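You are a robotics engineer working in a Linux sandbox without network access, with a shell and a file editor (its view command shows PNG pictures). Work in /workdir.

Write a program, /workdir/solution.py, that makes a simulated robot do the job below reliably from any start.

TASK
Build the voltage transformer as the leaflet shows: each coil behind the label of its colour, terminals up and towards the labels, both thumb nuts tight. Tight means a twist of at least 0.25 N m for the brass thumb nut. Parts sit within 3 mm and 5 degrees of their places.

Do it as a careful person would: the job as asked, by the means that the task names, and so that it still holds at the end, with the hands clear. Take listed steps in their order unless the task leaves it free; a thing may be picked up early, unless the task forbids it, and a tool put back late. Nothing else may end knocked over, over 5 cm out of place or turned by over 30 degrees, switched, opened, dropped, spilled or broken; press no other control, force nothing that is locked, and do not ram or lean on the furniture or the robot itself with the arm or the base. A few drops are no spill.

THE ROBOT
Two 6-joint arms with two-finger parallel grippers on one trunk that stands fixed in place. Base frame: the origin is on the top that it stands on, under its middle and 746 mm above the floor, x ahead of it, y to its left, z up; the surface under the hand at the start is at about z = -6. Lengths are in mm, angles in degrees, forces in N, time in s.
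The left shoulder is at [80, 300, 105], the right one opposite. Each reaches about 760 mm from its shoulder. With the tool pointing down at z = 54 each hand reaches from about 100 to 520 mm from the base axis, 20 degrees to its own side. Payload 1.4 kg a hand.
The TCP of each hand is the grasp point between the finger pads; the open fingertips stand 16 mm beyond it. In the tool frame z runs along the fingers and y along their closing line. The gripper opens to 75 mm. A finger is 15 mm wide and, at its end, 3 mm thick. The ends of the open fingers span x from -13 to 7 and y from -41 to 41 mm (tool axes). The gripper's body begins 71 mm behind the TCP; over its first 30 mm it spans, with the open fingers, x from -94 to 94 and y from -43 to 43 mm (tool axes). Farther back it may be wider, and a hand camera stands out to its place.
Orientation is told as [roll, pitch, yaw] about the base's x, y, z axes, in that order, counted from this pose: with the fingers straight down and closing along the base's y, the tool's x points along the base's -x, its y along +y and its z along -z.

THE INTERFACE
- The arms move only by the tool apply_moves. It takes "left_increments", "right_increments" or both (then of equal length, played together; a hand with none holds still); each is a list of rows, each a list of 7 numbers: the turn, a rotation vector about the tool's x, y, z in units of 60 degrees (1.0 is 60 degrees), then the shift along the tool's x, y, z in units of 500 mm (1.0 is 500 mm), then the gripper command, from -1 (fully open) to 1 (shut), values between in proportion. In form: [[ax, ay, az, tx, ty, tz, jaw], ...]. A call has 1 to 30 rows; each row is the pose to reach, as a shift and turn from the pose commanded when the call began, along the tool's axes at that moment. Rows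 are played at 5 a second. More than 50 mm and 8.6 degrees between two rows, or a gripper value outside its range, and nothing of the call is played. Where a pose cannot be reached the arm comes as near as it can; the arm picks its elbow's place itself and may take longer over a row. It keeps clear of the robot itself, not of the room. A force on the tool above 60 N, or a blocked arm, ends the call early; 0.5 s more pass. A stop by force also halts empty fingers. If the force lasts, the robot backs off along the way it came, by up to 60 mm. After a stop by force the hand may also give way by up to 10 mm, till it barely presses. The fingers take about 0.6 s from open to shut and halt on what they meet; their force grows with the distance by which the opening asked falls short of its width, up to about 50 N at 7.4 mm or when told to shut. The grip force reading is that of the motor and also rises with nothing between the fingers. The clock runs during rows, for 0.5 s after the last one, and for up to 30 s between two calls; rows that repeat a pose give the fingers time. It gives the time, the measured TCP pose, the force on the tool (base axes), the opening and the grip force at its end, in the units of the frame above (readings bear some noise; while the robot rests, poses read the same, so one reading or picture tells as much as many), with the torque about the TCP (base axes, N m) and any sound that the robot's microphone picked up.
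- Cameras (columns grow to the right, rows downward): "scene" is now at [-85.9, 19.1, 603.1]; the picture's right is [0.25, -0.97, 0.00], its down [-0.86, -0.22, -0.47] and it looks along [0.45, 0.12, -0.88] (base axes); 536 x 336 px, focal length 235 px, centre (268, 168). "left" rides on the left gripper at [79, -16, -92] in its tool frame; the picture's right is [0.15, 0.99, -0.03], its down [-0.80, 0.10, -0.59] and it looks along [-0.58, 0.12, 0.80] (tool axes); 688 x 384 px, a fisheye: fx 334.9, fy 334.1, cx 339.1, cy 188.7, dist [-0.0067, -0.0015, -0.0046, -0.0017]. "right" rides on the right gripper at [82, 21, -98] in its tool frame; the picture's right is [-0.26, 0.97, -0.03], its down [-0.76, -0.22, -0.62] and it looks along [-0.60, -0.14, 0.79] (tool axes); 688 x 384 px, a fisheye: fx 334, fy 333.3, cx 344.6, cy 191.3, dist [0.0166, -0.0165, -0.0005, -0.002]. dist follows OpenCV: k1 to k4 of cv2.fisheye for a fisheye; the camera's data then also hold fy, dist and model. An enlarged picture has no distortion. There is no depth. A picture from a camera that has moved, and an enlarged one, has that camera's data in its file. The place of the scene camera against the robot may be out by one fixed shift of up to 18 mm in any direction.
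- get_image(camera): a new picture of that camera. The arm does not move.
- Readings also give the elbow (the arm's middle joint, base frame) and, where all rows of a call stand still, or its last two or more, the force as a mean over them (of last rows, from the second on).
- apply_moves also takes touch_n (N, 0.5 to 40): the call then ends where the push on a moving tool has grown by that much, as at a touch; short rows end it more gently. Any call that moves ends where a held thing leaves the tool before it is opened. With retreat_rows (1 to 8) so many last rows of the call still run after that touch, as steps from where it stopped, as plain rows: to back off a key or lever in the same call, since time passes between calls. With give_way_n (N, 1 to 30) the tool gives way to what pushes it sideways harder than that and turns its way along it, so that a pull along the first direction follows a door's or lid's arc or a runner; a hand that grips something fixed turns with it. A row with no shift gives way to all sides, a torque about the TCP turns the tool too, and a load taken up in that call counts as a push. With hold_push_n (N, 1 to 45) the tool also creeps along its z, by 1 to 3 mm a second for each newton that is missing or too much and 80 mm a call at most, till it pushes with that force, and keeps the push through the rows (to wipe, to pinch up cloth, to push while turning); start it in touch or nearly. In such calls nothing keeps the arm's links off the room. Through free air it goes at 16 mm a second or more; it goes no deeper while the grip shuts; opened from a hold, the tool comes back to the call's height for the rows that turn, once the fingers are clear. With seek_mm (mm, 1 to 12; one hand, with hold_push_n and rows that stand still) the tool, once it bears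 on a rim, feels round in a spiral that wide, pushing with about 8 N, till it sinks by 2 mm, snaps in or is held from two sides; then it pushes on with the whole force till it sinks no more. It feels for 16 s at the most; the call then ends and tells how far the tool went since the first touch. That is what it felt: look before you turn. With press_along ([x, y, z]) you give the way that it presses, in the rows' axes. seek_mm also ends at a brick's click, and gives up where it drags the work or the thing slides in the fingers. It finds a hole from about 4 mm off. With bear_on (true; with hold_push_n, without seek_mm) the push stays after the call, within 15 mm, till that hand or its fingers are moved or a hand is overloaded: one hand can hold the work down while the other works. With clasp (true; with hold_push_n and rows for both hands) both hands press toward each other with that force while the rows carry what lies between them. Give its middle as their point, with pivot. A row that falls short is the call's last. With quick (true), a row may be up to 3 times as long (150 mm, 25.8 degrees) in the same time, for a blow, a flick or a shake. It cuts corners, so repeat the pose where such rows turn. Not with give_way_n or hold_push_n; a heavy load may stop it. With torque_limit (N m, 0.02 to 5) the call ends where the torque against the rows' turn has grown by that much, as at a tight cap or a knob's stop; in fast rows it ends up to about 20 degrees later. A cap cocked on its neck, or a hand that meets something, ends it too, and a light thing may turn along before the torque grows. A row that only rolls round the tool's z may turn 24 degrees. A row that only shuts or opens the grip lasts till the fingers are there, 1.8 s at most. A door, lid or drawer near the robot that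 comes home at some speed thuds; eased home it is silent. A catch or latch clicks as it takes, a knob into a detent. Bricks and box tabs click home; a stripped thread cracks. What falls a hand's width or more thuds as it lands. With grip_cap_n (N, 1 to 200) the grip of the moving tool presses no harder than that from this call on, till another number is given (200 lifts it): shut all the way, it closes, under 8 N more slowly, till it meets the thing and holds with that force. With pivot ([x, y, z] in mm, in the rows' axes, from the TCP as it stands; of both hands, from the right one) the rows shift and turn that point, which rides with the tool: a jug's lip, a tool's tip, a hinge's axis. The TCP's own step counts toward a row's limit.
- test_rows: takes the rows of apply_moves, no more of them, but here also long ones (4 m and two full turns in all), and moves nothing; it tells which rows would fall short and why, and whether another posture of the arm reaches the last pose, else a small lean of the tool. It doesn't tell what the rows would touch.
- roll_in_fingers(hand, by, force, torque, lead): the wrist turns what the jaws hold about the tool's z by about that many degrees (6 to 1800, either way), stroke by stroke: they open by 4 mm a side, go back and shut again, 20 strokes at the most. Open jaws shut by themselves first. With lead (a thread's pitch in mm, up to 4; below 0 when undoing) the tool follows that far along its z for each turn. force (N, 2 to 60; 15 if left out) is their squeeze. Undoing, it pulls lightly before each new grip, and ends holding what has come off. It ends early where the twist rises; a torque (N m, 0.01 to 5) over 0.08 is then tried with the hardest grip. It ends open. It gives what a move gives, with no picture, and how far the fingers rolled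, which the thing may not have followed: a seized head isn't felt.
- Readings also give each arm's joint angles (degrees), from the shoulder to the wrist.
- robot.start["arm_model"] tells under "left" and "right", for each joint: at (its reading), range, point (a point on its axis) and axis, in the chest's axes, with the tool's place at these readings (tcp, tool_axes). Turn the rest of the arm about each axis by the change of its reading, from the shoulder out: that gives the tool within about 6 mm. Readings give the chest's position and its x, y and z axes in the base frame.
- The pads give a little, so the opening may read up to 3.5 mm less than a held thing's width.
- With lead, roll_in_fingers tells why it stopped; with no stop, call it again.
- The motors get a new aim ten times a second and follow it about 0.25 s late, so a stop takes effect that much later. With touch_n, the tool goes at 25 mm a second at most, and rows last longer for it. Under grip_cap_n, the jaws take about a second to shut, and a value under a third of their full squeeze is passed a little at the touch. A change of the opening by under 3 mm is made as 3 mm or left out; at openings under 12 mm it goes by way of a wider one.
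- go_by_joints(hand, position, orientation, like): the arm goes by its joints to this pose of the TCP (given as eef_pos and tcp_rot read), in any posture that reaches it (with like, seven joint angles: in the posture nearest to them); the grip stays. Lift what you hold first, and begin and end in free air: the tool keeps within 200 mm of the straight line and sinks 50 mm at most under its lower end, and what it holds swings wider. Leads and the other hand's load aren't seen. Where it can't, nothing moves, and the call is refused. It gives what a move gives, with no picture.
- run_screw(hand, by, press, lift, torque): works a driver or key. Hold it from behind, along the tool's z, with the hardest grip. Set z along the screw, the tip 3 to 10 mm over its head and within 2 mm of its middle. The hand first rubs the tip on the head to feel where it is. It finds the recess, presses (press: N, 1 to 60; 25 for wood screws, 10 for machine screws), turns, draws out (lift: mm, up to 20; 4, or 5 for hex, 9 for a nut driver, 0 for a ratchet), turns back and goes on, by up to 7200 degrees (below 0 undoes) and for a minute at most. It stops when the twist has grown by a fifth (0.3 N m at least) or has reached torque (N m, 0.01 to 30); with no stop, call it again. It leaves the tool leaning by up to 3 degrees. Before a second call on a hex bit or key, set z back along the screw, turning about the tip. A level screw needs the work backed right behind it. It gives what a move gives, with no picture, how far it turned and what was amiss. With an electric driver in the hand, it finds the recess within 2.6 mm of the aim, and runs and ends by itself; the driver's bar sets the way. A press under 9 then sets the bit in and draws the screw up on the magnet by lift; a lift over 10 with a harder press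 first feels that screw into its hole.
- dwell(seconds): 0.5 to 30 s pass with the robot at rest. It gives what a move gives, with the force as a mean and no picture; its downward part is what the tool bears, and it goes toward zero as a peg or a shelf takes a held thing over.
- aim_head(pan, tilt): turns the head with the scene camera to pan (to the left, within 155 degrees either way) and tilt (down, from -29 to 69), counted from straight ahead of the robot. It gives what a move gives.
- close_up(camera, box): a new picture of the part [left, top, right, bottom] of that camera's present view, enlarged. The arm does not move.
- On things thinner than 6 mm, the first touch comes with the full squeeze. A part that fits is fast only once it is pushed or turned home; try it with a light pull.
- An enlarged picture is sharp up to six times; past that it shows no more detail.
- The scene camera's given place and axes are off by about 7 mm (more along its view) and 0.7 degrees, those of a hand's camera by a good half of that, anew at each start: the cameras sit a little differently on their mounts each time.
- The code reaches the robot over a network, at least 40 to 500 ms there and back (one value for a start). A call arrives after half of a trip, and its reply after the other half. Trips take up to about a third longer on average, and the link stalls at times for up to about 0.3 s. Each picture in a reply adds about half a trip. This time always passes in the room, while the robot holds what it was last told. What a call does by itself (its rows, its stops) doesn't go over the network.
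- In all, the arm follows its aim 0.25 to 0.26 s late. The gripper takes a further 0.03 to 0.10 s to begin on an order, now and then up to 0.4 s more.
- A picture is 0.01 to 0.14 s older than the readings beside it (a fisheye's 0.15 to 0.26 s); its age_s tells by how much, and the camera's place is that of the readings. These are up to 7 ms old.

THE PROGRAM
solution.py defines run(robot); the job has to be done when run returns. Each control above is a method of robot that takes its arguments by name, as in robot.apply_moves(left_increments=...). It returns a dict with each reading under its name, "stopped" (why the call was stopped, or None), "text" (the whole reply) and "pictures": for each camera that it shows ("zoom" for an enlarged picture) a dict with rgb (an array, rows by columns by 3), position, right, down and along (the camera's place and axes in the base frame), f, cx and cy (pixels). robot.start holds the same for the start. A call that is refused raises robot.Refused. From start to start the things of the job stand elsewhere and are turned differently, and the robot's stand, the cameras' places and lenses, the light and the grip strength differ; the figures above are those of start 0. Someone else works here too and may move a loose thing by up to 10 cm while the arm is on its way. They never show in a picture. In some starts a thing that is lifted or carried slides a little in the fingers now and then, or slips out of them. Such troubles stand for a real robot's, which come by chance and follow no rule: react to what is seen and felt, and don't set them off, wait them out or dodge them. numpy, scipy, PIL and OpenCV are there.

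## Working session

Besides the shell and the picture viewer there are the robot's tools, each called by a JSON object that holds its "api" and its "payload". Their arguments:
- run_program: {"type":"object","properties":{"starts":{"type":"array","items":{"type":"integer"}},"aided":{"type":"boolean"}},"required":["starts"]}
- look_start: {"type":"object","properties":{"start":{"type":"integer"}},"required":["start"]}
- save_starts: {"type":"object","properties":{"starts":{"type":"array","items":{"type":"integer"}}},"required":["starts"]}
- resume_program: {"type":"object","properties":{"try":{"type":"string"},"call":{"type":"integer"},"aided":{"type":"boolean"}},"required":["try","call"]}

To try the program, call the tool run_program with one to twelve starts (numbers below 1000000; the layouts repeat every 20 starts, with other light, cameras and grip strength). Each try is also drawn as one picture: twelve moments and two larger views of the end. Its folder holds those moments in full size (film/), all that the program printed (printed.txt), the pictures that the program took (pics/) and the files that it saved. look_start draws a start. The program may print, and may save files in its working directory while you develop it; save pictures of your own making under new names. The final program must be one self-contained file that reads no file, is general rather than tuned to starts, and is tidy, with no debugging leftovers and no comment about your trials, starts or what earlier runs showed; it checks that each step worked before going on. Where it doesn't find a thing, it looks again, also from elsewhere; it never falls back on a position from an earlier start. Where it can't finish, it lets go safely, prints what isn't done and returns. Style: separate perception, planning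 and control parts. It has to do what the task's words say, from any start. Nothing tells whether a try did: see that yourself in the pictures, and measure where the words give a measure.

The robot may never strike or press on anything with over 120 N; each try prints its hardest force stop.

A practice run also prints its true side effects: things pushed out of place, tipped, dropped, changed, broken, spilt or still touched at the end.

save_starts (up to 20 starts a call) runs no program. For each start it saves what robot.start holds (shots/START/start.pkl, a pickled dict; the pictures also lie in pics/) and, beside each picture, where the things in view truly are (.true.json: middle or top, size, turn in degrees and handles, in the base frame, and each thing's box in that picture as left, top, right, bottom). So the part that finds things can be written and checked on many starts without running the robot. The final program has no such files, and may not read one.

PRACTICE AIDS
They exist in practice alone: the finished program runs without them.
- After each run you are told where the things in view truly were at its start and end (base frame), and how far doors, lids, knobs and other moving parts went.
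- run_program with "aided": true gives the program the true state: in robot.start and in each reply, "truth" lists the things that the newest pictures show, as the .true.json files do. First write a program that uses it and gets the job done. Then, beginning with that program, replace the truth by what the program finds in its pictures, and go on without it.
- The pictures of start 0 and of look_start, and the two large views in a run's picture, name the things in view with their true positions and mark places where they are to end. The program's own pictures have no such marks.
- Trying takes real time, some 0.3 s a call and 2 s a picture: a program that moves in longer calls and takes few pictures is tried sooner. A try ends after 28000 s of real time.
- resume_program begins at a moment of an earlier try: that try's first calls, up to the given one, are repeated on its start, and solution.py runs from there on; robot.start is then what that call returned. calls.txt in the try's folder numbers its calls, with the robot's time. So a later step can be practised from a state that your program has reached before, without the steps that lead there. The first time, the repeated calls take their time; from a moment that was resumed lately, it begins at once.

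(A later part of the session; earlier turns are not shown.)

{"api": "run_program", "payload": {"starts": [11], "aided": true}}

```text
start 11: the program ran to its end; ended at 6 s after 13 calls; force stops 0; side effects: none; picture: runs/002_start11/film.png
truly, at the start (base frame, mm): transformer core middle [204.0, 51.0, 65.0], turned 87.0 degrees; pressboard collar middle [454.0, 409.0, -5.0], turned -152.0 degrees; red coil middle [336.0, 148.0, 21.0], turned 51.0 degrees; pressboard collar middle [153.0, -134.0, -5.0], turned -65.0 degrees; blue coil middle [371.0, -184.0, 21.0], turned -138.0 degrees; iron yoke middle [465.0, 133.0, 3.0], turned 60.0 degrees; clamp bar middle [229.0, -395.0, -5.0], turned 147.0 degrees; brass thumb nut middle [303.0, 284.0, -3.0], turned -5.0 degrees; brass thumb nut middle [371.0, -254.0, -3.0], turned -30.0 degrees; transformer leaflet middle [602.0, -15.0, 123.0], turned -94.0 degrees
truly, at the end (base frame, mm): transformer core middle [204.0, 51.0, 65.0], turned 87.0 degrees; pressboard collar middle [454.0, 409.0, -5.0], turned -152.0 degrees; red coil middle [336.0, 148.0, 21.0], turned 51.0 degrees; pressboard collar middle [153.0, -134.0, -5.0], turned -65.0 degrees; blue coil middle [371.0, -184.0, 21.0], turned -138.0 degrees; iron yoke middle [465.0, 133.0, 3.0], turned 60.0 degrees; clamp bar middle [229.0, -395.0, -5.0], turned 147.0 degrees; brass thumb nut middle [303.0, 284.0, -3.0], turned -5.0 degrees; brass thumb nut middle [371.0, -254.0, -3.0], turned -30.0 degrees; transformer leaflet middle [602.0, -15.0, 123.0], turned -94.0 degrees
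 cx and cy of its own {'position': array([-6.020e+01,  2.000e-01,  6.295e+02]), 'right': array([ 0.0015, -1.    ,  0.    ]), 'down': array([-0.7074, -0.0011, -0.7068]), 'along': array([ 0.7068,  0.0011, -0.7074]), 'f': 1660.1, 'cx': 451.3, 'cy': 256.6, 'age_s': 0.037, 'rgb': (336, 536, 3)}
6.11 times; it has an f, cx and cy of its own {'position': array([-6.020e+01,  2.000e-01,  6.295e+02]), 'right': array([ 0.0015, -1.    ,  0.    ]), 'down': array([-0.7074, -0.0011, -0.7068]), 'along': array([ 0.7068,  0.0011, -0.7074]), 'f': 1660.1, 'cx': 23.6, 'cy': 256.6, 'age_s': 0.028, 'rgb': (336, 536, 3)}
3.36 times; it has an f, cx and cy of its own {'position': array([-6.020e+01,  2.000e-01,  6.295e+02]), 'right': array([ 0.0015, -1.    ,  0.    ]), 'down': array([-0.7074, -0.0011, -0.7068]), 'along': array([ 0.7068,  0.0011, -0.7074]), 'f': 913.1, 'cx': 348.6, 'cy': -161.3, 'age_s': 0.03, 'rgb': (336, 536, 3)}
6.72 times; it has an f, cx and cy of its own {'position': array([-6.020e+01,  2.000e-01,  6.295e+02]), 'right': array([ 0.0015, -1.    ,  0.    ]), 'down': array([-0.7074, -0.0011, -0.7068]), 'along': array([ 0.7068,  0.0011, -0.7074]), 'f': 1826.1, 'cx': 651.0, 'cy': -215.0, 'age_s': 0.025, 'rgb': (336, 536, 3)}
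6.72 times; it has an f, cx and cy of its own {'position': array([-6.020e+01,  2.000e-01,  6.295e+02]), 'right': array([ 0.0015, -1.    ,  0.    ]), 'down': array([-0.7074, -0.0011, -0.7068]), 'along': array([ 0.7068,  0.0011, -0.7074]), 'f': 1826.1, 'cx': -189.0, 'cy': -141.1, 'age_s': 0.027, 'rgb': (336, 536, 3)}
6.72 times; it has an f, cx and cy of its own {'position': array([-6.020e+01,  2.000e-01,  6.295e+02]), 'right': array([ 0.0015, -1.    ,  0.    ]), 'down': array([-0.7074, -0.0011, -0.7068]), 'along': array([ 0.7068,  0.0011, -0.7074]), 'f': 1826.1, 'cx': -135.2, 'cy': -732.5, 'age_s': 0.038, 'rgb': (336, 536, 3)}
6.72 times; it has an f, cx and cy of its own {'position': array([-6.020e+01,  2.000e-01,  6.295e+02]), 'right': array([ 0.0015, -1.    ,  0.    ]), 'down': array([-0.7074, -0.0011, -0.7068]), 'along': array([ 0.7068,  0.0011, -0.7074]), 'f': 1826.1, 'cx': 1007.2, 'cy': -322.6, 'age_s': 0.023, 'rgb': (336, 536, 3)}
6.72 times; it has an f, cx and cy of its own {'position': array([-6.020e+01,  2.000e-01,  6.295e+02]), 'right': array([ 0.0015, -1.    ,  0.    ]), 'down': array([-0.7074, -0.0011, -0.7068]), 'along': array([ 0.7068,  0.0011, -0.7074]), 'f': 1826.1, 'cx': 570.4, 'cy': 13.4, 'age_s': 0.028, 'rgb': (336, 536, 3)}
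```

```bash
cd /workdir; ls -R runs/002_start11; cat runs/002_start11/calls.txt; head -c 6000 runs/002_start11/printed.txt
cat > /workdir/mont.py <<'E'
import sys
from PIL import Image, ImageDraw
out=sys.argv[1]; cols=int(sys.argv[2]); fs=sys.argv[3:]
ims=[Image.open(f).convert('RGB') for f in fs]
w=max(i.width for i in ims);h=max(i.height for i in ims)
W=Image.new('RGB',(w*cols,h*((len(ims)+cols-1)//cols)))
for k,i in enumerate(ims):
    ImageDraw.Draw(i).text((2,2),fs[k].split('/')[-1],fill=(255,255,0))
    W.paste(i,(k%cols*w,k//cols*h))
W.save(out)
E
python3 mont.py /tmp/m.png 3 runs/002_start11/pics/*zoom*.png
```

```text
runs/002_start11:
calls.txt
film
film.png
pics
printed.txt
solution.py

runs/002_start11/film:
00_0s.png
01_0s.png
02_0s.png
03_2s.png
04_2s.png
05_2s.png
06_2s.png
07_2s.png
08_2s.png
09_6s.png
10_6s.png
11_6s.png

runs/002_start11/pics:
000_left.json
000_left.png
000_right.json
000_right.png
000_scene.json
000_scene.png
002_scene.json
002_scene.png
003_zoom.json
003_zoom.png
004_zoom.json
004_zoom.png
005_zoom.json
005_zoom.png
006_zoom.json
006_zoom.png
007_zoom.json
007_zoom.png
008_zoom.json
008_zoom.png
009_zoom.json
009_zoom.png
010_zoom.json
010_zoom.png
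011_zoom.json
011_zoom.png
012_zoom.json
012_zoom.png
013_zoom.json
013_zoom.png
1 1.3 s aim_head
2 1.6 s get_image
3 1.9 s close_up
4 2.3 s close_up
5 2.7 s close_up
6 3.0 s close_up
7 3.4 s close_up
8 3.8 s close_up
9 4.2 s close_up
10 4.6 s close_up
11 5.0 s close_up
12 5.4 s close_up
13 5.7 s close_up
['Refused', 'start']
[{"name": "transformer core", "centre": [204.0, 51.0, 65.0], "size": [190.0, 110.0, 150.0], "yaw": 87.0, "tilt": 0, "foot_top_z": [-10.0, 140.0]}, {"name": "pressboard collar", "centre": [454.0, 409.0, -5.0], "size": [54.0, 54.0, 9.0], "yaw": -152.0, "tilt": 0, "foot_top_z": [-10.0, -1.0]}, {"name": "red coil", "centre": [336.0, 148.0, 21.0], "size": [56.0, 56.0, 62.0], "yaw": 51.0, "tilt": 0, "foot_top_z": [-10.0, 52.0]}, {"name": "pressboard collar", "centre": [153.0, -134.0, -5.0], "size": [54.0, 54.0, 9.0], "yaw": -65.0, "tilt": 0, "foot_top_z": [-10.0, -1.0]}, {"name": "blue coil", "centre": [371.0, -184.0, 21.0], "size": [56.0, 56.0, 62.0], "yaw": -138.0, "tilt": 0, "foot_top_z": [-10.0, 52.0]}, {"name": "iron yoke", "centre": [465.0, 133.0, 3.0], "size": [98.0, 28.0, 26.0], "yaw": 60.0, "tilt": 0, "foot_top_z": [-10.0, 16.0]}, {"name": "clamp bar", "centre": [229.0, -395.0, -5.0], "size": [112.0, 26.0, 9.0], "yaw": 147.0, "tilt": 0, "foot_top_z": [-10.0, -1.0]}, {"name": "brass thumb nut", "centre": [303.0, 284.0, -3.0], "size": [26.0, 26.0, 13.0], "yaw": -5.0, "tilt": 0, "foot_top_z": [-10.0, 3.0]}, {"name": "brass thumb nut", "centre": [371.0, -254.0, -3.0], "size": [26.0, 26.0, 13.0], "yaw": -30.0, "tilt": 0, "foot_top_z": [-10.0, 3.0]}, {"name": "transformer leaflet", "centre": [602.0, -15.0, 123.0], "size": [420.0, 193.0, 265.0], "yaw": -94.0, "tilt": 0, "foot_top_z": [-10.0, 256.0]}]
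time_s: 1.3
left_eef_pos: [399.6, 296.7, 132.6]
left_tcp_rot: [-0.5, -0.4, 0.5]
left_wrist_force: [0.2, 0.0, 0.9]
left_moment: [0.01, -0.02, 0.01]
left_grip_width: 75.0
left_finger_force: 0.1
left_joint angles: [0.2, 24.9, 0.0, 72.3, 82.4, 89.5, 0.7]
left_elbow: [191.3, 299.0, 343.9]
right_eef_pos: [399.4, -296.1, 130.6]
right_tcp_rot: [0.6, -0.4, -0.6]
right_wrist_force: [-0.2, -0.1, -0.5]
right_moment: [0.03, -0.03, -0.03]
right_grip_width: 75.0
right_finger_force: 0.0
right_joint angles: [0.2, 24.9, 0.0, 72.8, 81.9, 89.4, 0.8]
right_elbow: [191.0, -299.0, 345.1]
chest position: [0.0, -0.0, 105.0]
chest axes: [[1.0, 0.0, 0.0], [0.0, 1.0, 0.0], [0.0, 0.0, 1.0]]
head pan, tilt: [0.1, 45.0]
dict_keys(['stopped', 'text', 'time_s', 'left_eef_pos', 'left_tcp_rot', 'left_wrist_force', 'left_moment', 'left_grip_width', 'left_finger_force', 'left_joint angles', 'left_elbow', 'right_eef_pos', 'right_tcp_rot', 'right_wrist_force', 'right_moment', 'right_grip_width', 'right_finger_force', 'right_joint angles', 'right_elbow', 'chest position', 'chest axes', 'head pan, tilt', 'truth', 'pictures']) dict_keys([])
taken
dict_keys(['stopped', 'text', 'taken', 'truth', 'pictures'])
[{'name': 'transformer core', 'centre': [204.0, 51.0, 65.0], 'size': [190.0, 110.0, 150.0], 'yaw': 87.0, 'tilt': 0, 'foot_top_z': [-10.0, 140.0]}, {'name': 'pressboard collar', 'centre': [454.0, 409.0, -5.0], 'size': [54.0, 54.0, 9.0], 'yaw': -152.0, 'tilt': 0, 'foot_top_z': [-10.0, -1.0]}, {'name': 'red coil', 'centre': [336.0, 148.0, 21.0], 'size': [56.0, 56.0, 62.0], 'yaw': 51.0, 'tilt': 0, 'foot_top_z': [-10.0, 52.0]}, {'name': 'pressboard collar', 'centre': [153.0, -134.0, -5.0], 'size': [54.0, 54.0, 9.0], 'yaw': -65.0, 'tilt': 0, 'foot_top_z': [-10.0, -1.0]}, {'name': 'blue coil', 'centre': [371.0, -184.0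, 21.0], 'size': [56.0, 56.0, 62.0], 'yaw': -138.0, 'tilt': 0, 'foot_top_z': [-10.0, 52.0]}, {'name': 'iron yoke', 'centre': [465.0, 133.0, 3.0], 'size': [98.0, 28.0, 26.0], 'yaw': 60.0, 'tilt': 0, 'foot_top_z': [-10.0, 16.0]}, {'name': 'clamp bar', 'centre': [229.0, -395.0, -5.0], 'size': [112.0, 26.0, 9.0], 'yaw': 147.0, 'tilt': 0, 'foot_top_z': [-10.0, -1.0]}, {'name': 'brass thumb nut', 'centre': [303.0, 284.0, -3.0], 'size': [26.0, 26.0, 13.0], 'yaw': -5.0, 'tilt': 0, 'foot_top_z': [-10.0, 3.0]}, {'name': 'brass thumb nut', 'centre': [371.0, -254.0, -3.0], 'size': [26.0, 26.0, 13.0], 'yaw': -30.0, 'tilt': 0, 'foot_top_z': [-10.0, 3.0]}, {'name': 'transformer leaflet', 'centre': [602.0, -15.0, 123.0], 'size': [420.0, 193.0, 265.0], 'yaw': -94.0, 'tilt': 0, 'foot_top_z': [-10.0, 256.0]}]
3.06 times; it has an f, cx and cy of its own {'position': array([-6.020e+01,  2.000e-01,  6.295e+02]), 'right': array([ 0.0015, -1.    ,  0.    ]), 'down': array([-0.7074, -0.0011, -0.7068]), 'along': array([ 0.7068,  0.0011, -0.7074]), 'f': 830.1, 'cx': 252.7, 'cy': 281.0, 'age_s': 0.045, 'rgb': (336, 536, 3)}
6.11 times; it has an f, cx and cy of its own {'position': array([-6.020e+01,  2.000e-01,  6.295e+02]), 'right': array([ 0.0015, -1.    ,  0.    ]), 'down': array([-0.7074, -0.0011, -0.7068]), 'along': array([ 0.7068,  0.0011, -0.7074]), 'f': 1660.1, 'cx': 451.3, 'cy': 531.5, 'age_s': 0.027, 'rgb': (336, 536, 3)}
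6.11 times; it has an f, cx and cy of its own {'position': array([-6.020e+01,  2.000e-01,  6.295e+02]), 'right': array([ 0.0015, -1.    ,  0.    ]), 'down': array([-0.7074, -0.0011, -0.7068]), 'along': array([ 0.7068,  0.0011, -0.7074]), 'f': 1660.1, 'cx': 23.6, 'cy': 531.5, 'age_s': 0.022, 'rgb': (336, 536, 3)}
6.11 times; it has an f, cx and cy of its own {'position': array([-6.020e+01,  2.000e-01,  6.295e+02]), 'right': array([ 0.0015, -1.    ,  0.    ]), 'down': array([-0.7074, -0.0011, -0.7068]), 'along': array([ 0.7068,  0.0011, -0.7074]), 'f': 1660.1, 'cx': 451.3, 'cy': 256.6, 'age_s': 0.037, 'rgb': (336, 536, 3)}
6.11 times; it has an f, cx and cy of its own {'position': array([-6.020e+01,  2.000e-01,  6.295e+02]), 'right': array([ 0.0015, -1.    ,  0.    ]), 'down': array([-0.7074, -0.0011, -0.7068]), 'along': array([ 0.7068,  0.0011, -0.7074]), 'f': 1660.1, 'cx': 23.6, 'cy': 256.6, 'age_s': 0.028, 'rgb': (336, 536, 3)}
3.36 times; it has an f, cx and cy of its own {'position': array([-6.020e+01,  2.000e-01,  6.295e+02]), 'right': array([ 0.0015, -1.    ,  0.    ]), 'down': array([-0.7074, -0.0011, -0.7068]), 'along': array([ 0.7068,  0.0011, -0.7074]), 'f': 913.1, 'cx': 348.6, 'cy': -161.3, 'age_s': 0.03, 'rgb': (336, 536, 3)}
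6.72 times; it has an f, cx and cy of its own {'position': array([-6.
```

View /tmp/m.png

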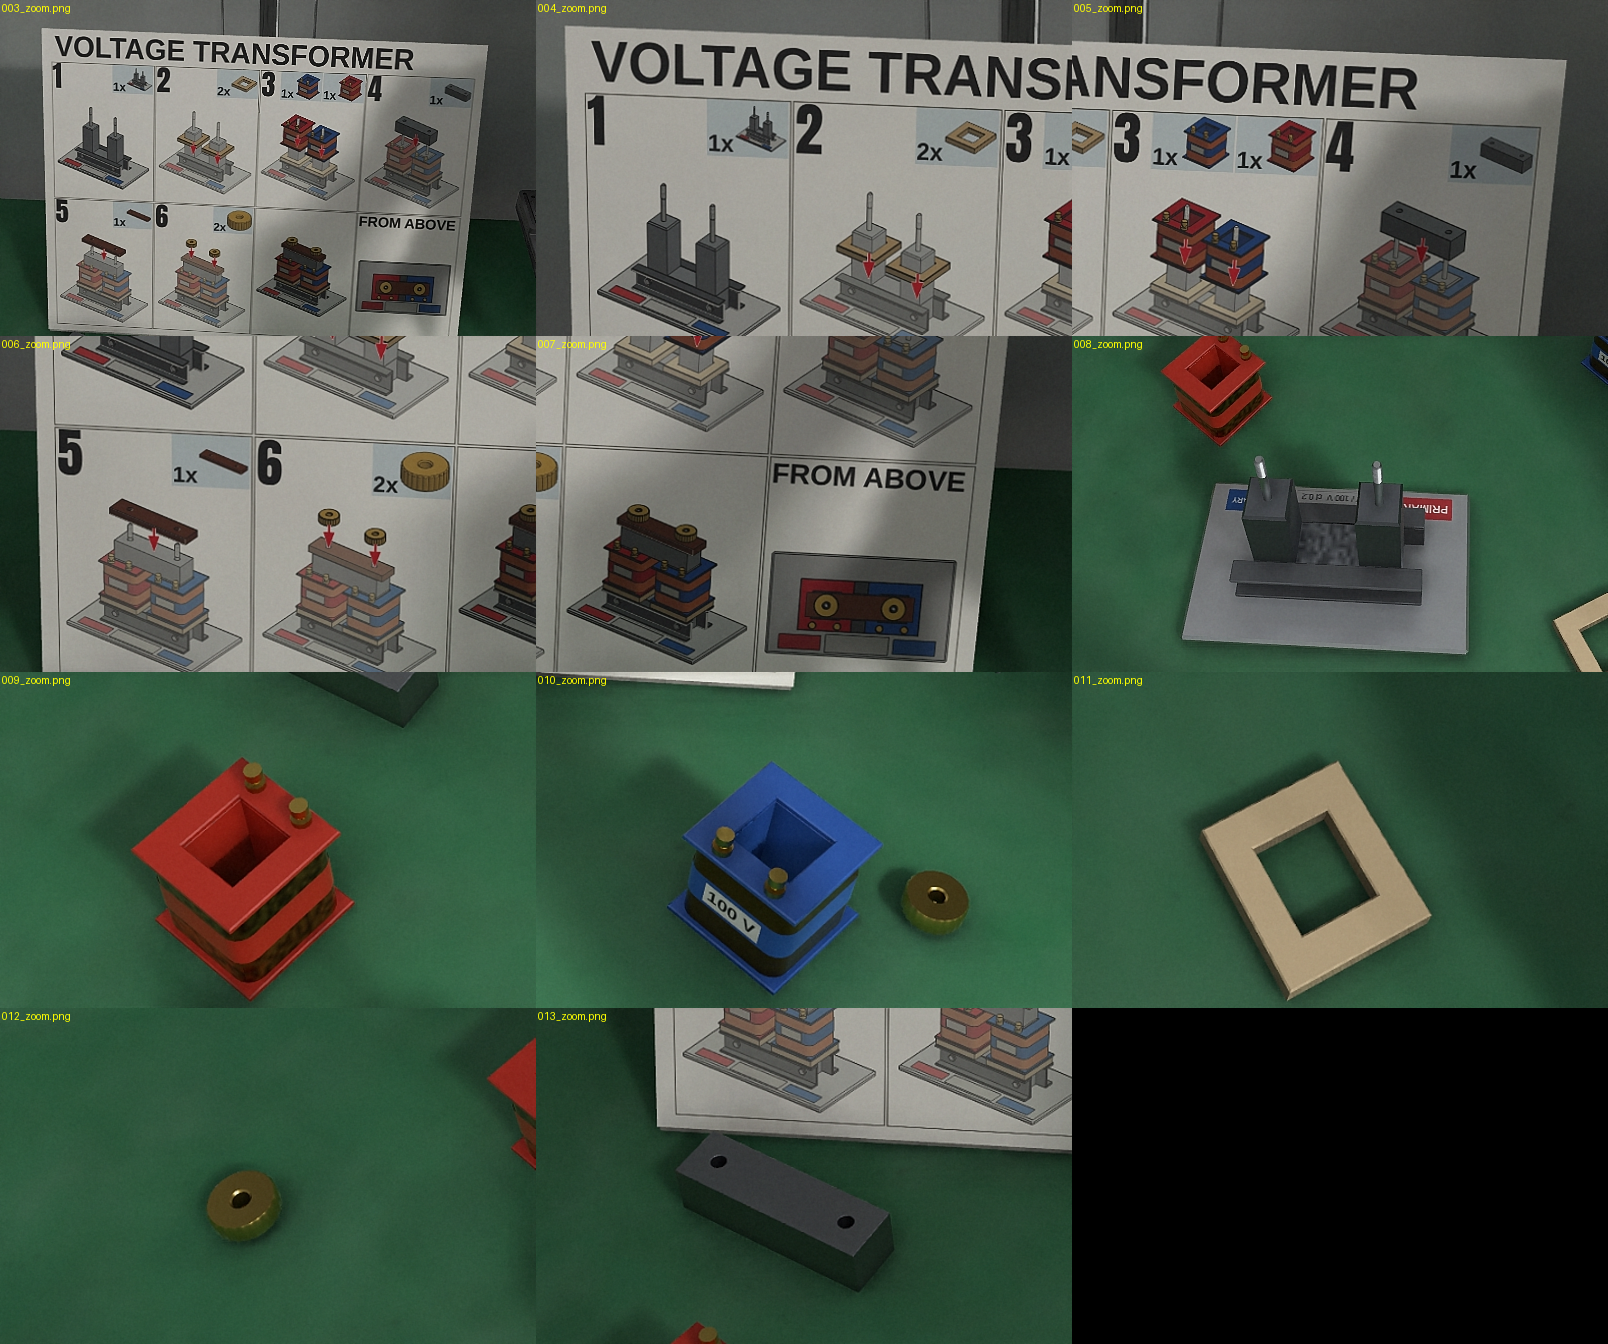

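{"api": "save_starts", "payload": {"starts": [20,21,22,23,24,25,26,27,28,29,30,31,32,33,34,35,36,52,38,39]}}

```text
shots/20: start.pkl, pics/000_scene.true.json, pics/000_right.true.json, pics/000_left.true.json
shots/21: start.pkl, pics/000_scene.true.json, pics/000_right.true.json, pics/000_left.true.json
shots/22: start.pkl, pics/000_scene.true.json, pics/000_right.true.json, pics/000_left.true.json
shots/23: start.pkl, pics/000_scene.true.json, pics/000_right.true.json, pics/000_left.true.json
shots/24: start.pkl, pics/000_scene.true.json, pics/000_right.true.json, pics/000_left.true.json
shots/25: start.pkl, pics/000_scene.true.json, pics/000_right.true.json, pics/000_left.true.json
shots/26: start.pkl, pics/000_scene.true.json, pics/000_right.true.json, pics/000_left.true.json
shots/27: start.pkl, pics/000_scene.true.json, pics/000_right.true.json, pics/000_left.true.json
shots/28: start.pkl, pics/000_scene.true.json, pics/000_right.true.json, pics/000_left.true.json
shots/29: start.pkl, pics/000_scene.true.json, pics/000_right.true.json, pics/000_left.true.json
shots/30: start.pkl, pics/000_scene.true.json, pics/000_right.true.json, pics/000_left.true.json
shots/31: start.pkl, pics/000_scene.true.json, pics/000_right.true.json, pics/000_left.true.json
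shots/32: start.pkl, pics/000_scene.true.json, pics/000_right.true.json, pics/000_left.true.json
shots/33: start.pkl, pics/000_scene.true.json, pics/000_right.true.json, pics/000_left.true.json
shots/34: start.pkl, pics/000_scene.true.json, pics/000_right.true.json, pics/000_left.true.json
start 35: the simulator could not run this start; take another
shots/36: start.pkl, pics/000_scene.true.json, pics/000_right.true.json, pics/000_left.true.json
shots/52: start.pkl, pics/000_scene.true.json, pics/000_right.true.json, pics/000_left.true.json
shots/38: start.pkl, pics/000_scene.true.json, pics/000_right.true.json, pics/000_left.true.json
shots/39: start.pkl, pics/000_scene.true.json, pics/000_right.true.json, pics/000_left.true.json
```

```bash
cd /workdir; cat > /tmp/a.py <<'E'
import json,pickle,os,sys
ab={'transformer core':'CORE','pressboard collar':'col','red coil':'red','blue coil':'blu','iron yoke':'yoke','clamp bar':'bar','brass thumb nut':'nut','transformer leaflet':'LEAF'}
sizes=set()
for s in map(int,sys.argv[1:]):
    if not os.path.exists(f'shots/{s}/start.pkl'): continue
    o=[]
    for t in json.load(open(f'shots/{s}/pics/000_scene.true.json'))['things']:
        o.append('%s(%d,%d,%d%s)'%(ab.get(t['name'],t['name']),*t['centre'][:2],t['yaw'],'' if t['tilt']==0 else ' T%d'%t['tilt']))
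        sizes.add((t['name'],tuple(t['size'])))
    print(s,t['foot_top_z'][0],' '.join(o))
print(sizes)
E
python3 /tmp/a.py 0 20 1 21 22 23 24 25 26 27 28 29 30 31 12 32 52 33 34 35 36 38 39
```

```text
0 -6.0 CORE(281,62,142) col(575,327,-91) red(143,-97,-111) col(87,101,-153) blu(454,105,-15) yoke(441,237,-80) bar(-2,163,-172) nut(330,165,63) nut(55,-106,36) LEAF(482,-98,-141)
20 -6.0 CORE(281,62,142) col(575,327,-91) red(143,-97,-111) col(87,101,-153) blu(454,105,-15) yoke(441,237,-80) bar(-2,163,-172) nut(330,165,63) nut(55,-106,36) LEAF(483,-96,-141)
1 -8.0 CORE(180,-166,85) col(283,148,-67) red(430,58,-110) col(382,-49,175) blu(424,-181,110) yoke(91,-67,97) bar(540,-415,-34) nut(413,225,-115) nut(290,-372,41) LEAF(590,-112,-88)
21 -8.0 CORE(180,-166,85) col(283,148,-67) red(430,58,-110) col(382,-49,175) blu(424,-181,110) yoke(91,-67,97) bar(540,-415,-34) nut(413,225,-115) nut(290,-372,41) LEAF(590,-112,-88)
22 0.0 CORE(405,-216,10) col(209,-292,-168) red(521,-313,-56) col(587,-426,-135) blu(318,-88,148) yoke(148,-149,63) bar(389,-514,-141) nut(87,14,77) nut(688,-352,-53) LEAF(576,-68,-47)
23 0.0 CORE(296,-214,-49) col(154,54,117) red(534,-231,8) col(253,-337,-157) blu(240,-24,-17) yoke(436,-131,-9) bar(427,-397,129) nut(75,-87,-101) nut(585,-396,55) LEAF(526,-7,-39)
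24 -4.0 CORE(206,213,74) col(393,-173,-73) red(390,243,165) col(267,-115,31) blu(454,-29,-98) yoke(364,94,44) bar(141,-186,-57) nut(330,486,75) nut(422,85,132) LEAF(618,54,-100)
25 -6.0 CORE(426,-184,-33) col(111,-134,-74) red(571,-283,175) col(256,-331,-64) blu(308,-5,-19) yoke(226,70,60) bar(505,-400,19) nut(119,72,178) nut(776,-347,61) LEAF(560,14,-33)
26 -5.0 CORE(215,43,2) col(170,185,156) red(320,159,-118) col(391,38,-158) blu(329,-185,-91) yoke(418,290,67) bar(223,-265,122) nut(222,271,139) nut(292,-375,-21) LEAF(607,103,-90)
27 -4.0 CORE(150,91,85) col(342,169,-12) red(299,268,174) col(287,-270,-47) blu(349,60,-75) yoke(320,360,-4) bar(337,-90,-82) nut(277,441,110) nut(300,-203,-67) LEAF(553,135,-91)
28 -3.0 CORE(368,-202,144) col(243,70,51) red(496,-371,-22) col(419,-579,51) blu(202,-103,-61) yoke(350,-2,97) bar(672,-408,-166) nut(93,16,-124) nut(570,-539,90) LEAF(573,-10,-47)
29 -4.0 CORE(385,-202,-39) col(454,-112,91) red(174,-83,8) col(282,-447,-103) blu(491,-319,-11) yoke(227,-278,12) bar(686,-213,-134) nut(247,51,-40) nut(579,-155,8) LEAF(530,54,-39)
30 -4.0 CORE(287,-357,-56) col(197,86,91) red(539,-296,131) col(478,-235,145) blu(398,-169,99) yoke(191,-114,-58) bar(487,-469,27) nut(261,23,-82) nut(695,-355,-1) LEAF(605,-6,-47)
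31 -10.0 CORE(204,51,87) col(454,409,-152) red(336,148,51) col(153,-134,-65) blu(371,-184,-138) yoke(465,133,60) bar(229,-395,147) nut(303,284,-5) nut(371,-254,-30) LEAF(602,-15,-94)
12 -4.0 CORE(627,12,-18) col(632,-183,112) red(273,-37,-179) col(147,-161,133) blu(458,-228,140) yoke(655,-331,148) bar(344,-150,72) nut(760,-167,-92) nut(91,32,-90) LEAF(368,-410,169)
32 -4.0 CORE(627,12,-18) col(632,-183,112) red(273,-37,-179) col(147,-161,133) blu(458,-228,140) yoke(655,-331,148) bar(344,-150,72) nut(760,-167,-92) nut(91,32,-90) LEAF(368,-410,169)
52 -4.0 CORE(627,12,-18) col(632,-183,112) red(273,-37,-179) col(147,-161,133) blu(458,-228,140) yoke(655,-331,148) bar(344,-150,72) nut(760,-167,-92) nut(91,32,-90) LEAF(368,-410,169)
33 -3.0 CORE(341,34,-149) col(276,171,-164) red(406,237,-120) col(133,83,-58) blu(258,-107,19) yoke(655,255,45) bar(96,-100,-50) nut(536,439,-54) nut(208,-148,55) LEAF(519,-98,-120)
34 -5.0 CORE(381,43,-154) col(564,173,26) red(175,51,-112) col(245,-69,-20) blu(454,296,-5) yoke(201,271,-61) bar(86,-163,-35) nut(608,405,13) nut(94,-54,-68) LEAF(534,-83,-133)
36 -10.0 CORE(398,171,-77) col(253,10,4) red(604,186,-30) col(368,3,111) blu(189,165,-116) yoke(-6,158,-30) bar(448,-28,-127) nut(37,75,6) nut(778,289,28) LEAF(356,406,13)
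38 -10.0 CORE(296,215,-177) col(199,354,-34) red(291,47,-91) col(379,-14,156) blu(455,204,-106) yoke(365,488,-83) bar(199,-173,-4) nut(490,376,-38) nut(291,-125,163) LEAF(637,232,-99)
39 -10.0 CORE(210,196,-139) col(461,414,-165) red(433,105,180) col(303,28,148) blu(520,240,-152) yoke(354,433,-47) bar(461,-3,6) nut(224,-134,-25) LEAF(652,106,-100)
{('clamp bar', (112.0, 26.0, 9.0)), ('transformer core', (190.0, 110.0, 150.0)), ('brass thumb nut', (26.0, 26.0, 13.0)), ('red coil', (56.0, 56.0, 62.0)), ('blue coil', (56.0, 56.0, 62.0)), ('transformer leaflet', (420.0, 193.0, 265.0)), ('iron yoke', (98.0, 28.0, 26.0)), ('pressboard collar', (54.0, 54.0, 9.0))}
```

```bash
mkdir -p /workdir/src /workdir/exp; cd /workdir; cat > /tmp/k.py <<'E'
import pickle,numpy as np,os
from scipy.spatial.transform import Rotation as Rot
np.set_printoptions(precision=3,suppress=True)
for s in (0,2,3,9):
  d=pickle.load(open(f'shots/{s}/start.pkl','rb'))
  for side in ('left','right'):
    m=d['arm_model'][side]
    q0=np.array([0,0,0,90,90,90,0.])
    T=np.eye(4); pts=[];axs=[]
    for p,a,at,q in zip(m['point'],m['axis'],m['at'],q0):
        p=np.array(p);a=np.array(a)
        pts.append(T[:3,:3]@p+T[:3,3]);axs.append(T[:3,:3]@a)
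        R=Rot.from_rotvec(a*np.radians(q-at)).as_matrix()
        M=np.eye(4);M[:3,:3]=R;M[:3,3]=p-R@p
        T=T@M
    print(s,side,np.round(pts,1).tolist(),np.round(axs,2).tolist() if s==0 else '',T[:3,:3]@m['tcp']+T[:3,3],(T[:3,:3]@np.array(m['tool_axes']).T).round(3).tolist())
# hand camera mounts
for s in range(0,20,2):
  d=pickle.load(open(f'shots/{s}/start.pkl','rb'))
  for side in ('left','right'):
    R=Rot.from_euler('xyz',d[side+'_tcp_rot'],degrees=True).as_matrix()@np.diag([-1,1,-1])
    P=d['pictures'][side]
    print(s,side,(R.T@(P['position']-d[side+'_eef_pos'])).round(1),R.T@P['along'],R.T@P['right'],P['f'],P['cx'],P['cy'],P.get('model'))
E
python3 /tmp/k.py
```

```text
0 left [[60.0, 300.0, -40.9], [80.0, 300.0, 0.0], [80.0, 300.0, 0.0], [79.9, 300.0, 264.0], [325.0, 300.0, 324.0], [364.5, 300.0, 250.0], [325.0, 300.0, 214.7]] [[0.0, 0.0, -1.0], [0.0, 1.0, 0.0], [0.0, 0.0, 0.0], [0.0, 1.0, -0.0], [0.0, 1.0, -0.0], [1.0, -0.0, -0.0], [0.0, 0.0, 1.0]] [280.976 300.017  83.707] [[-1.0, 0.0, -0.0], [0.0, 1.0, -0.0], [0.0, -0.0, -1.0]]
0 right [[60.0, -300.0, -40.9], [80.0, -300.0, 0.0], [80.0, -300.0, 0.0], [80.0, -299.9, 264.0], [325.0, -300.0, 324.1], [364.5, -300.0, 250.1], [325.0, -300.0, 214.7]] [[0.0, 0.0, 1.0], [-0.0, 1.0, 0.0], [0.0, 0.0, 0.0], [-0.0, 1.0, 0.0], [-0.0, 1.0, 0.0], [-1.0, -0.0, 0.0], [-0.0, 0.0, -1.0]] [ 280.98  -299.991   83.769] [[-1.0, -0.0, -0.0], [-0.0, 1.0, 0.0], [0.0, 0.0, -1.0]]
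2 left [[60.0, 300.0, -40.9], [79.9, 300.0, 0.0], [79.9, 300.0, 0.0], [80.0, 300.0, 264.0], [325.0, 300.0, 324.1], [364.5, 300.0, 250.0], [324.9, 300.0, 214.8]]  [280.922 299.941  83.734] [[-1.0, -0.0, -0.0], [-0.0, 1.0, -0.0], [0.0, -0.0, -1.0]]
2 right [[60.0, -300.0, -40.9], [80.0, -300.0, 0.0], [80.0, -300.0, 0.0], [80.0, -300.0, 264.1], [325.0, -300.0, 324.1], [364.4, -300.0, 250.1], [325.0, -300.0, 214.7]]  [ 280.973 -300.014   83.712] [[-1.0, 0.0, 0.0], [0.0, 1.0, 0.0], [0.0, 0.0, -1.0]]
3 left [[60.0, 300.0, -40.9], [80.0, 300.0, 0.0], [80.0, 300.0, 0.0], [80.0, 300.0, 264.1], [325.0, 299.9, 324.1], [364.5, 300.0, 250.1], [325.0, 299.9, 214.8]]  [280.992 300.011  83.726] [[-1.0, 0.0, 0.0], [0.0, 1.0, -0.0], [-0.0, 0.0, -1.0]]
3 right [[60.0, -300.0, -40.9], [80.0, -300.0, 0.0], [80.0, -300.0, 0.0], [80.0, -299.9, 264.0], [325.1, -300.0, 324.0], [364.5, -300.1, 250.0], [325.0, -300.0, 214.7]]  [ 281.04  -299.997   83.662] [[-1.0, -0.0, -0.0], [-0.0, 1.0, 0.0], [0.0, 0.0, -1.0]]
9 left [[60.0, 300.0, -40.9], [80.0, 299.9, 0.0], [80.0, 299.9, 0.0], [80.0, 299.9, 264.1], [325.0, 300.0, 324.1], [364.5, 300.0, 250.1], [325.0, 300.1, 214.8]]  [280.986 299.959  83.803] [[-1.0, -0.0, 0.0], [-0.0, 1.0, -0.0], [-0.0, 0.0, -1.0]]
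9 right [[60.0, -300.0, -40.9], [80.0, -300.0, 0.0], [80.0, -300.0, 0.0], [79.9, -299.9, 264.1], [324.9, -300.0, 324.0], [364.5, -300.0, 250.1], [325.0, -300.0, 214.7]]  [ 280.985 -299.974   83.711] [[-1.0, -0.0, 0.0], [-0.0, 1.0, -0.0], [-0.0, -0.0, -1.0]]
0 left [ 78.9 -16.  -91.6] [-0.582  0.118  0.805] [ 0.154  0.988 -0.034] 334.9 339.1 188.7 fisheye
0 right [ 83.   21.6 -98.1] [-0.601 -0.139  0.787] [-0.258  0.966 -0.026] 334.0 344.6 191.3 fisheye
2 left [ 84.9 -14.6 -96.4] [-0.618  0.095  0.781] [ 0.127  0.992 -0.02 ] 326.1 329.5 191.7 fisheye
2 right [ 77.1  17.4 -95.4] [-0.619 -0.08   0.781] [-0.183  0.982 -0.045] 318.2 328.8 189.2 fisheye
4 left [ 73.4 -20.7 -91.8] [-0.672  0.132  0.728] [ 0.172  0.985 -0.019] 337.5 352.5 186.8 fisheye
4 right [ 75.5  14.1 -92.9] [-0.672 -0.186  0.716] [-0.237  0.971  0.029] 331.5 343.0 185.7 fisheye
6 left [ 78.4 -12.2 -92.6] [-0.605  0.193  0.772] [ 0.299  0.954 -0.004] 329.1 344.6 190.6 fisheye
6 right [ 79.2  17.6 -93.9] [-0.651 -0.179  0.738] [-0.2    0.978  0.061] 320.2 362.8 194.7 fisheye
8 left [ 79.1 -12.3 -92.6] [-0.656  0.079  0.751] [0.165 0.985 0.041] 355.1 343.2 187.7 fisheye
8 right [ 88.3  16.3 -97.2] [-0.614 -0.124  0.78 ] [-0.271  0.961 -0.061] 322.8 333.6 189.4 fisheye
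10 left [ 79.8 -10.1 -93.4] [-0.624  0.141  0.769] [ 0.204  0.979 -0.014] 328.6 337.5 184.6 fisheye
10 right [ 79.9  18.6 -97. ] [-0.619 -0.162  0.769] [-0.276  0.961 -0.019] 333.6 337.6 189.0 fisheye
12 left [ 76.  -16.8 -94.1] [-0.66   0.174  0.731] [0.295 0.955 0.039] 331.6 362.2 202.8 fisheye
12 right [ 84.3  17.7 -97.7] [-0.631 -0.082  0.771] [-0.231  0.969 -0.086] 343.6 351.3 191.2 fisheye
14 left [ 81.5 -13.9 -91.6] [-0.595  0.105  0.797] [0.244 0.968 0.055] 309.5 349.5 188.8 fisheye
14 right [ 73.9  21.1 -92.6] [-0.695 -0.125  0.708] [-0.135  0.99   0.041] 320.0 355.4 194.1 fisheye
16 left [ 82.9 -10.9 -96.2] [-0.592  0.182  0.785] [ 0.177  0.98  -0.094] 299.9 345.2 193.8 fisheye
16 right [ 82.5  15.2 -98. ] [-0.65  -0.104  0.752] [-0.252  0.964 -0.084] 325.4 353.6 185.0 fisheye
18 left [ 88.7 -16.2 -97.1] [-0.672  0.12   0.731] [0.249 0.966 0.069] 330.3 364.6 194.9 fisheye
18 right [ 84.9  14.2 -93.2] [-0.572 -0.179  0.8  ] [-0.208  0.976  0.07 ] 366.0 364.6 192.0 fisheye
```

```bash
cd /workdir; cat > exp/base.py <<'E'
import math, pickle, time
import numpy as np, cv2
from scipy.spatial.transform import Rotation as Rot
np.set_printoptions(precision=1,suppress=True,linewidth=200)
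DOWN=np.diag([-1.,1.,-1.])
def rx(a): return Rot.from_euler('x',a,degrees=True).as_matrix()
def ry(a): return Rot.from_euler('y',a,degrees=True).as_matrix()
def rz(a): return Rot.from_euler('z',a,degrees=True).as_matrix()
def pose(R=None,p=(0,0,0)):
    T=np.eye(4)
    if R is not None: T[:3,:3]=R
    T[:3,3]=p
    return T
def inv(T):
    return pose(T[:3,:3].T,-T[:3,:3].T@T[:3,3])
def rotvec(R): return np.degrees(Rot.from_matrix(R[:3,:3]).as_rotvec())
def rpy(T): return Rot.from_matrix(T[:3,:3]@DOWN).as_euler('xyz',degrees=True)
def fmt(T): return f"{T[:3,3]} {rpy(T)}"
BASE={'left':np.array([60,300,105.]),'right':np.array([60,-300,105.])}
def q_of(r,side):
    j=r[side+'_joint angles']; s=1 if side=='left' else -1
    return np.array([-s*j[0],j[1],j[3]-90,j[4]-90,s*(j[5]-90),s*j[6]])
def j_of(q,side):
    s=1 if side=='left' else -1
    return [float(x) for x in (-s*q[0],q[1],0,q[2]+90,q[3]+90,s*q[4]+90,s*q[5])]
def fk(q,side):
    R1=rz(q[0]); S=q[1]+q[2]+q[3]
    W=BASE[side]+R1@(np.array([20,0,0])+ry(q[1])@[0,0,264]+ry(q[1]+q[2])@[245,0,60]+ry(S)@[0,0,-74])
    R=R1@ry(S)@rx(q[4])@rz(q[5])@DOWN
    return pose(R,W+R@[44,0,166.3])
def ik(T,side):
    R=T[:3,:3];W=T[:3,3]-R@[44,0,166.3]-BASE[side]
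    a1=math.degrees(math.atan2(W[1],W[0]))
    S,a5,a6=Rot.from_matrix(rz(-a1)@R@DOWN).as_euler('YXZ',degrees=True)
    P=rz(-a1)@W-[20,0,0]+ry(S)@[0,0,74]
    d=math.hypot(P[0],P[2]);L1=264;L2=math.hypot(245,60)
    if d>L1+L2: return None
    a2=math.degrees(math.atan2(P[0],P[2])-math.acos((L1*L1+d*d-L2*L2)/(2*L1*d)))
    bend=180-math.degrees(math.acos((L1*L1+L2*L2-d*d)/(2*L1*L2)))
    a3=bend-math.degrees(math.atan2(245,60))
    return np.array([a1,a2,a3,S-a2-a3,a5,a6])
def read(r,side):
    return pose(Rot.from_euler('xyz',r[side+'_tcp_rot'],degrees=True).as_matrix()@DOWN,r[side+'_eef_pos'])
class Hand:
    def __init__(s,robot,side):
        s.robot=robot;s.side=side;s.r=robot.start;s.cmd=read(s.r,side);s.jaw=-1
    @property
    def T(s): return read(s.r,s.side)
    def rows(s,poses,**kw):
        rows=[]
        for P in poses:
            D=inv(s.cmd)@P
            rows.append([float(x) for x in (*(rotvec(D)/60),*(D[:3,3]/500),s.jaw)])
        s.r=s.robot.apply_moves(**{s.side+'_increments':rows},**kw)
        s.cmd=poses[-1]
        return s.r
    def line(s,G,step=40,hold=0,**kw):
        D=inv(s.cmd)@G;v=rotvec(D)
        n=int(max(1,np.ceil(np.linalg.norm(D[:3,3])/step),np.ceil(np.linalg.norm(v)/8)))
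        return s.rows([s.cmd@pose(Rot.from_rotvec(np.radians(v)*k/n).as_matrix(),D[:3,3]*k/n) for k in range(1,n+1)]+[G]*hold,**kw)
    def joints(s,G):
        s.r=s.robot.go_by_joints(hand=s.side,position=[float(x) for x in G[:3,3]],orientation=[float(x) for x in rpy(G)],like=j_of(ik(G,s.side),s.side))
        s.cmd=G
        return s.r
    def show(s,tag=''):
        qc=ik(s.cmd,s.side);q=q_of(s.r,s.side)
        print(tag,'t',s.r['time_s'],'read',fmt(s.T),'err',s.T[:3,3]-s.cmd[:3,3],'dq',np.array2string(q-qc,precision=2) if qc is not None else None,'F',s.r[s.side+'_wrist_force'],'w',s.r[s.side+'_grip_width'],s.r['stopped'] or '')
E
cat > exp/e1.py <<'E'
def run(robot):
    h=Hand(robot,'left'); log=[]
    print(fmt(fk(q_of(h.r,'left'),'left')),fmt(h.T),ik(h.T,'left'),q_of(h.r,'left'))
    t=time.time()
    r=h.joints(pose(rz(-30)@ry(-20)@DOWN,[330,230,190])); h.show('joints'); print(r['text'],time.time()-t)
    t=time.time()
    r=h.line(pose(p=[0,0,-10])@h.cmd); h.show('down'); print(r['text'],r['pictures'].keys(),time.time()-t)
    for ax in range(3):
        for d in (1,1,1,1,1,1,1,1,-1,-1,-1,-1,-1,-1,-1,-1):
            h.line(pose(p=np.eye(3)[ax]*d)@h.cmd); h.show(f'{ax} {d}')
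    for j in (-1,-0.5,0,0.5,1):
        h.jaw=j; h.line(h.cmd,hold=2); h.show('jaw %s'%j)
        p=robot.get_image(camera='left'); log.append((h.r,p['pictures']))
    print(time.time()-t)
    pickle.dump(log,open('log.pkl','wb'))
E
cat exp/base.py exp/e1.py > solution.py
```

```text
(no output)
```

{"api": "run_program", "payload": {"starts": [11], "aided": true}}

```text
start 11: the program ran to its end; ended at 59 s after 60 calls; force stops 0; side effects: none; picture: runs/004_start11/film.png
truly, at the start (base frame, mm): transformer core middle [204.0, 51.0, 65.0], turned 87.0 degrees; pressboard collar middle [454.0, 409.0, -5.0], turned -152.0 degrees; red coil middle [336.0, 148.0, 21.0], turned 51.0 degrees; pressboard collar middle [153.0, -134.0, -5.0], turned -65.0 degrees; blue coil middle [371.0, -184.0, 21.0], turned -138.0 degrees; iron yoke middle [465.0, 133.0, 3.0], turned 60.0 degrees; clamp bar middle [229.0, -395.0, -5.0], turned 147.0 degrees; brass thumb nut middle [303.0, 284.0, -3.0], turned -5.0 degrees; brass thumb nut middle [371.0, -254.0, -3.0], turned -30.0 degrees; transformer leaflet middle [602.0, -15.0, 123.0], turned -94.0 degrees
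truly, at the end (base frame, mm): transformer core middle [204.0, 51.0, 65.0], turned 87.0 degrees; pressboard collar middle [454.0, 409.0, -5.0], turned -152.0 degrees; red coil middle [336.0, 148.0, 21.0], turned 51.0 degrees; pressboard collar middle [153.0, -134.0, -5.0], turned -65.0 degrees; blue coil middle [371.0, -184.0, 21.0], turned -138.0 degrees; iron yoke middle [465.0, 133.0, 3.0], turned 60.0 degrees; clamp bar middle [229.0, -395.0, -5.0], turned 147.0 degrees; brass thumb nut middle [303.0, 284.0, -3.0], turned -5.0 degrees; brass thumb nut middle [371.0, -254.0, -3.0], turned -30.0 degrees; transformer leaflet middle [602.0, -15.0, 123.0], turned -94.0 degrees
 38.4 read [330.6 230.3 184.4] [  0.1 -20.4 -30.4] err [ 0.6  0.3 -0.6] dq [ 0.14 -0.3   0.53 -0.59 -0.17 -0.37] F [-4.1, 0.8, -3.8] w 75.0 
2 1 t 39.4 read [330.6 230.  185.3] [  0.1 -20.5 -30.4] err [ 0.6  0.  -0.7] dq [ 0.14 -0.35  0.61 -0.71 -0.17 -0.37] F [-4.9, 0.7, -5.2] w 75.0 
2 1 t 40.3 read [330.9 229.9 186.4] [  0.1 -20.5 -30.4] err [ 0.9 -0.1 -0.6] dq [ 0.04 -0.3   0.49 -0.74 -0.17 -0.37] F [-4.6, 2.1, -5.4] w 75.0 
2 1 t 41.3 read [331.1 229.7 187.3] [  0.1 -20.5 -30.4] err [ 1.1 -0.3 -0.7] dq [ 0.04 -0.25  0.47 -0.67 -0.17 -0.37] F [-4.4, 1.0, -3.3] w 75.0 
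2 -1 t 42.2 read [331.  229.7 187.3] [  0.1 -20.5 -30.4] err [ 1.  -0.3  0.3] dq [ 0.04 -0.2   0.19 -0.44 -0.17 -0.37] F [-5.0, 1.0, -4.7] w 75.0 
2 -1 t 43.2 read [331.1 230.4 187.3] [  0.1 -20.5 -30.3] err [1.1 0.4 1.3] dq [ 0.24 -0.15  0.01 -0.21 -0.17 -0.37] F [-0.9, -0.4, 1.6] w 75.0 
2 -1 t 44.2 read [330.6 230.4 186.2] [ -0.  -20.3 -30.3] err [0.6 0.4 1.2] dq [ 0.14 -0.1  -0.07  0.01 -0.17 -0.37] F [1.3, 0.9, 2.9] w 75.0 
2 -1 t 45.1 read [329.2 230.5 184.3] [ -0.1 -19.9 -30.3] err [-0.8  0.5  0.3] dq [ 0.14 -0.14  0.05  0.24 -0.17 -0.37] F [3.3, -0.1, 3.7] w 75.0 
2 -1 t 46.1 read [328.6 230.1 183.7] [ -0.1 -19.8 -30.4] err [-1.4  0.1  0.7] dq [ 0.04  0.   -0.12  0.47 -0.17 -0.37] F [2.1, 1.9, 2.5] w 75.0 
2 -1 t 47.1 read [328.8 230.7 183. ] [ -0.1 -19.8 -30.3] err [-1.2  0.7  1. ] dq [ 0.14  0.05 -0.3   0.6  -0.17 -0.37] F [1.2, 1.3, 2.5] w 75.0 
2 -1 t 48.0 read [328.1 231.  180.7] [ -0.2 -19.6 -30.2] err [-1.9  1.  -0.3] dq [ 0.14  0.    0.02  0.53 -0.17 -0.37] F [3.6, -0.9, 4.4] w 75.0 
2 -1 t 49.0 read [328.5 231.  180.7] [ -0.2 -19.6 -30.2] err [-1.5  1.   0.7] dq [ 0.14  0.05 -0.25  0.65 -0.17 -0.37] F [3.8, -1.2, 3.1] w 75.0 
jaw -1 t 50.4 read [328.5 231.  180.7] [ -0.2 -19.6 -30.2] err [-1.5  1.   0.7] dq [ 0.14  0.05 -0.25  0.65 -0.17 -0.37] F [4.5, -0.2, 3.5] w 75.0 
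jaw -0.5 t 52.3 read [329.2 230.7 180.7] [ -0.1 -19.7 -30.3] err [-0.8  0.7  0.7] dq [ 0.14  0.05 -0.25  0.45 -0.17 -0.37] F [3.8, -0.5, 2.9] w 56.1 
jaw 0 t 54.3 read [328.8 230.5 180.2] [ -0.1 -19.8 -30.3] err [-1.2  0.5  0.2] dq [ 0.04 -0.05 -0.05  0.35 -0.17 -0.37] F [4.4, -1.0, 3.4] w 38.0 
jaw 0.5 t 56.4 read [329.6 230.4 180. ] [ -0.1 -19.7 -30.3] err [-0.4  0.4  0. ] dq [ 0.14  0.25 -0.25  0.35 -0.17 -0.37] F [-4.7, 1.2, -5.0] w 18.9 
jaw 1 t 58.3 read [329.1 230.1 179.8] [ -0.1 -19.7 -30.4] err [-0.9  0.1 -0.2] dq [ 0.04  0.05 -0.05  0.25 -0.17 -0.37] F [5.8, -0.5, 3.6] w 0.0 
27.329517364501953
```

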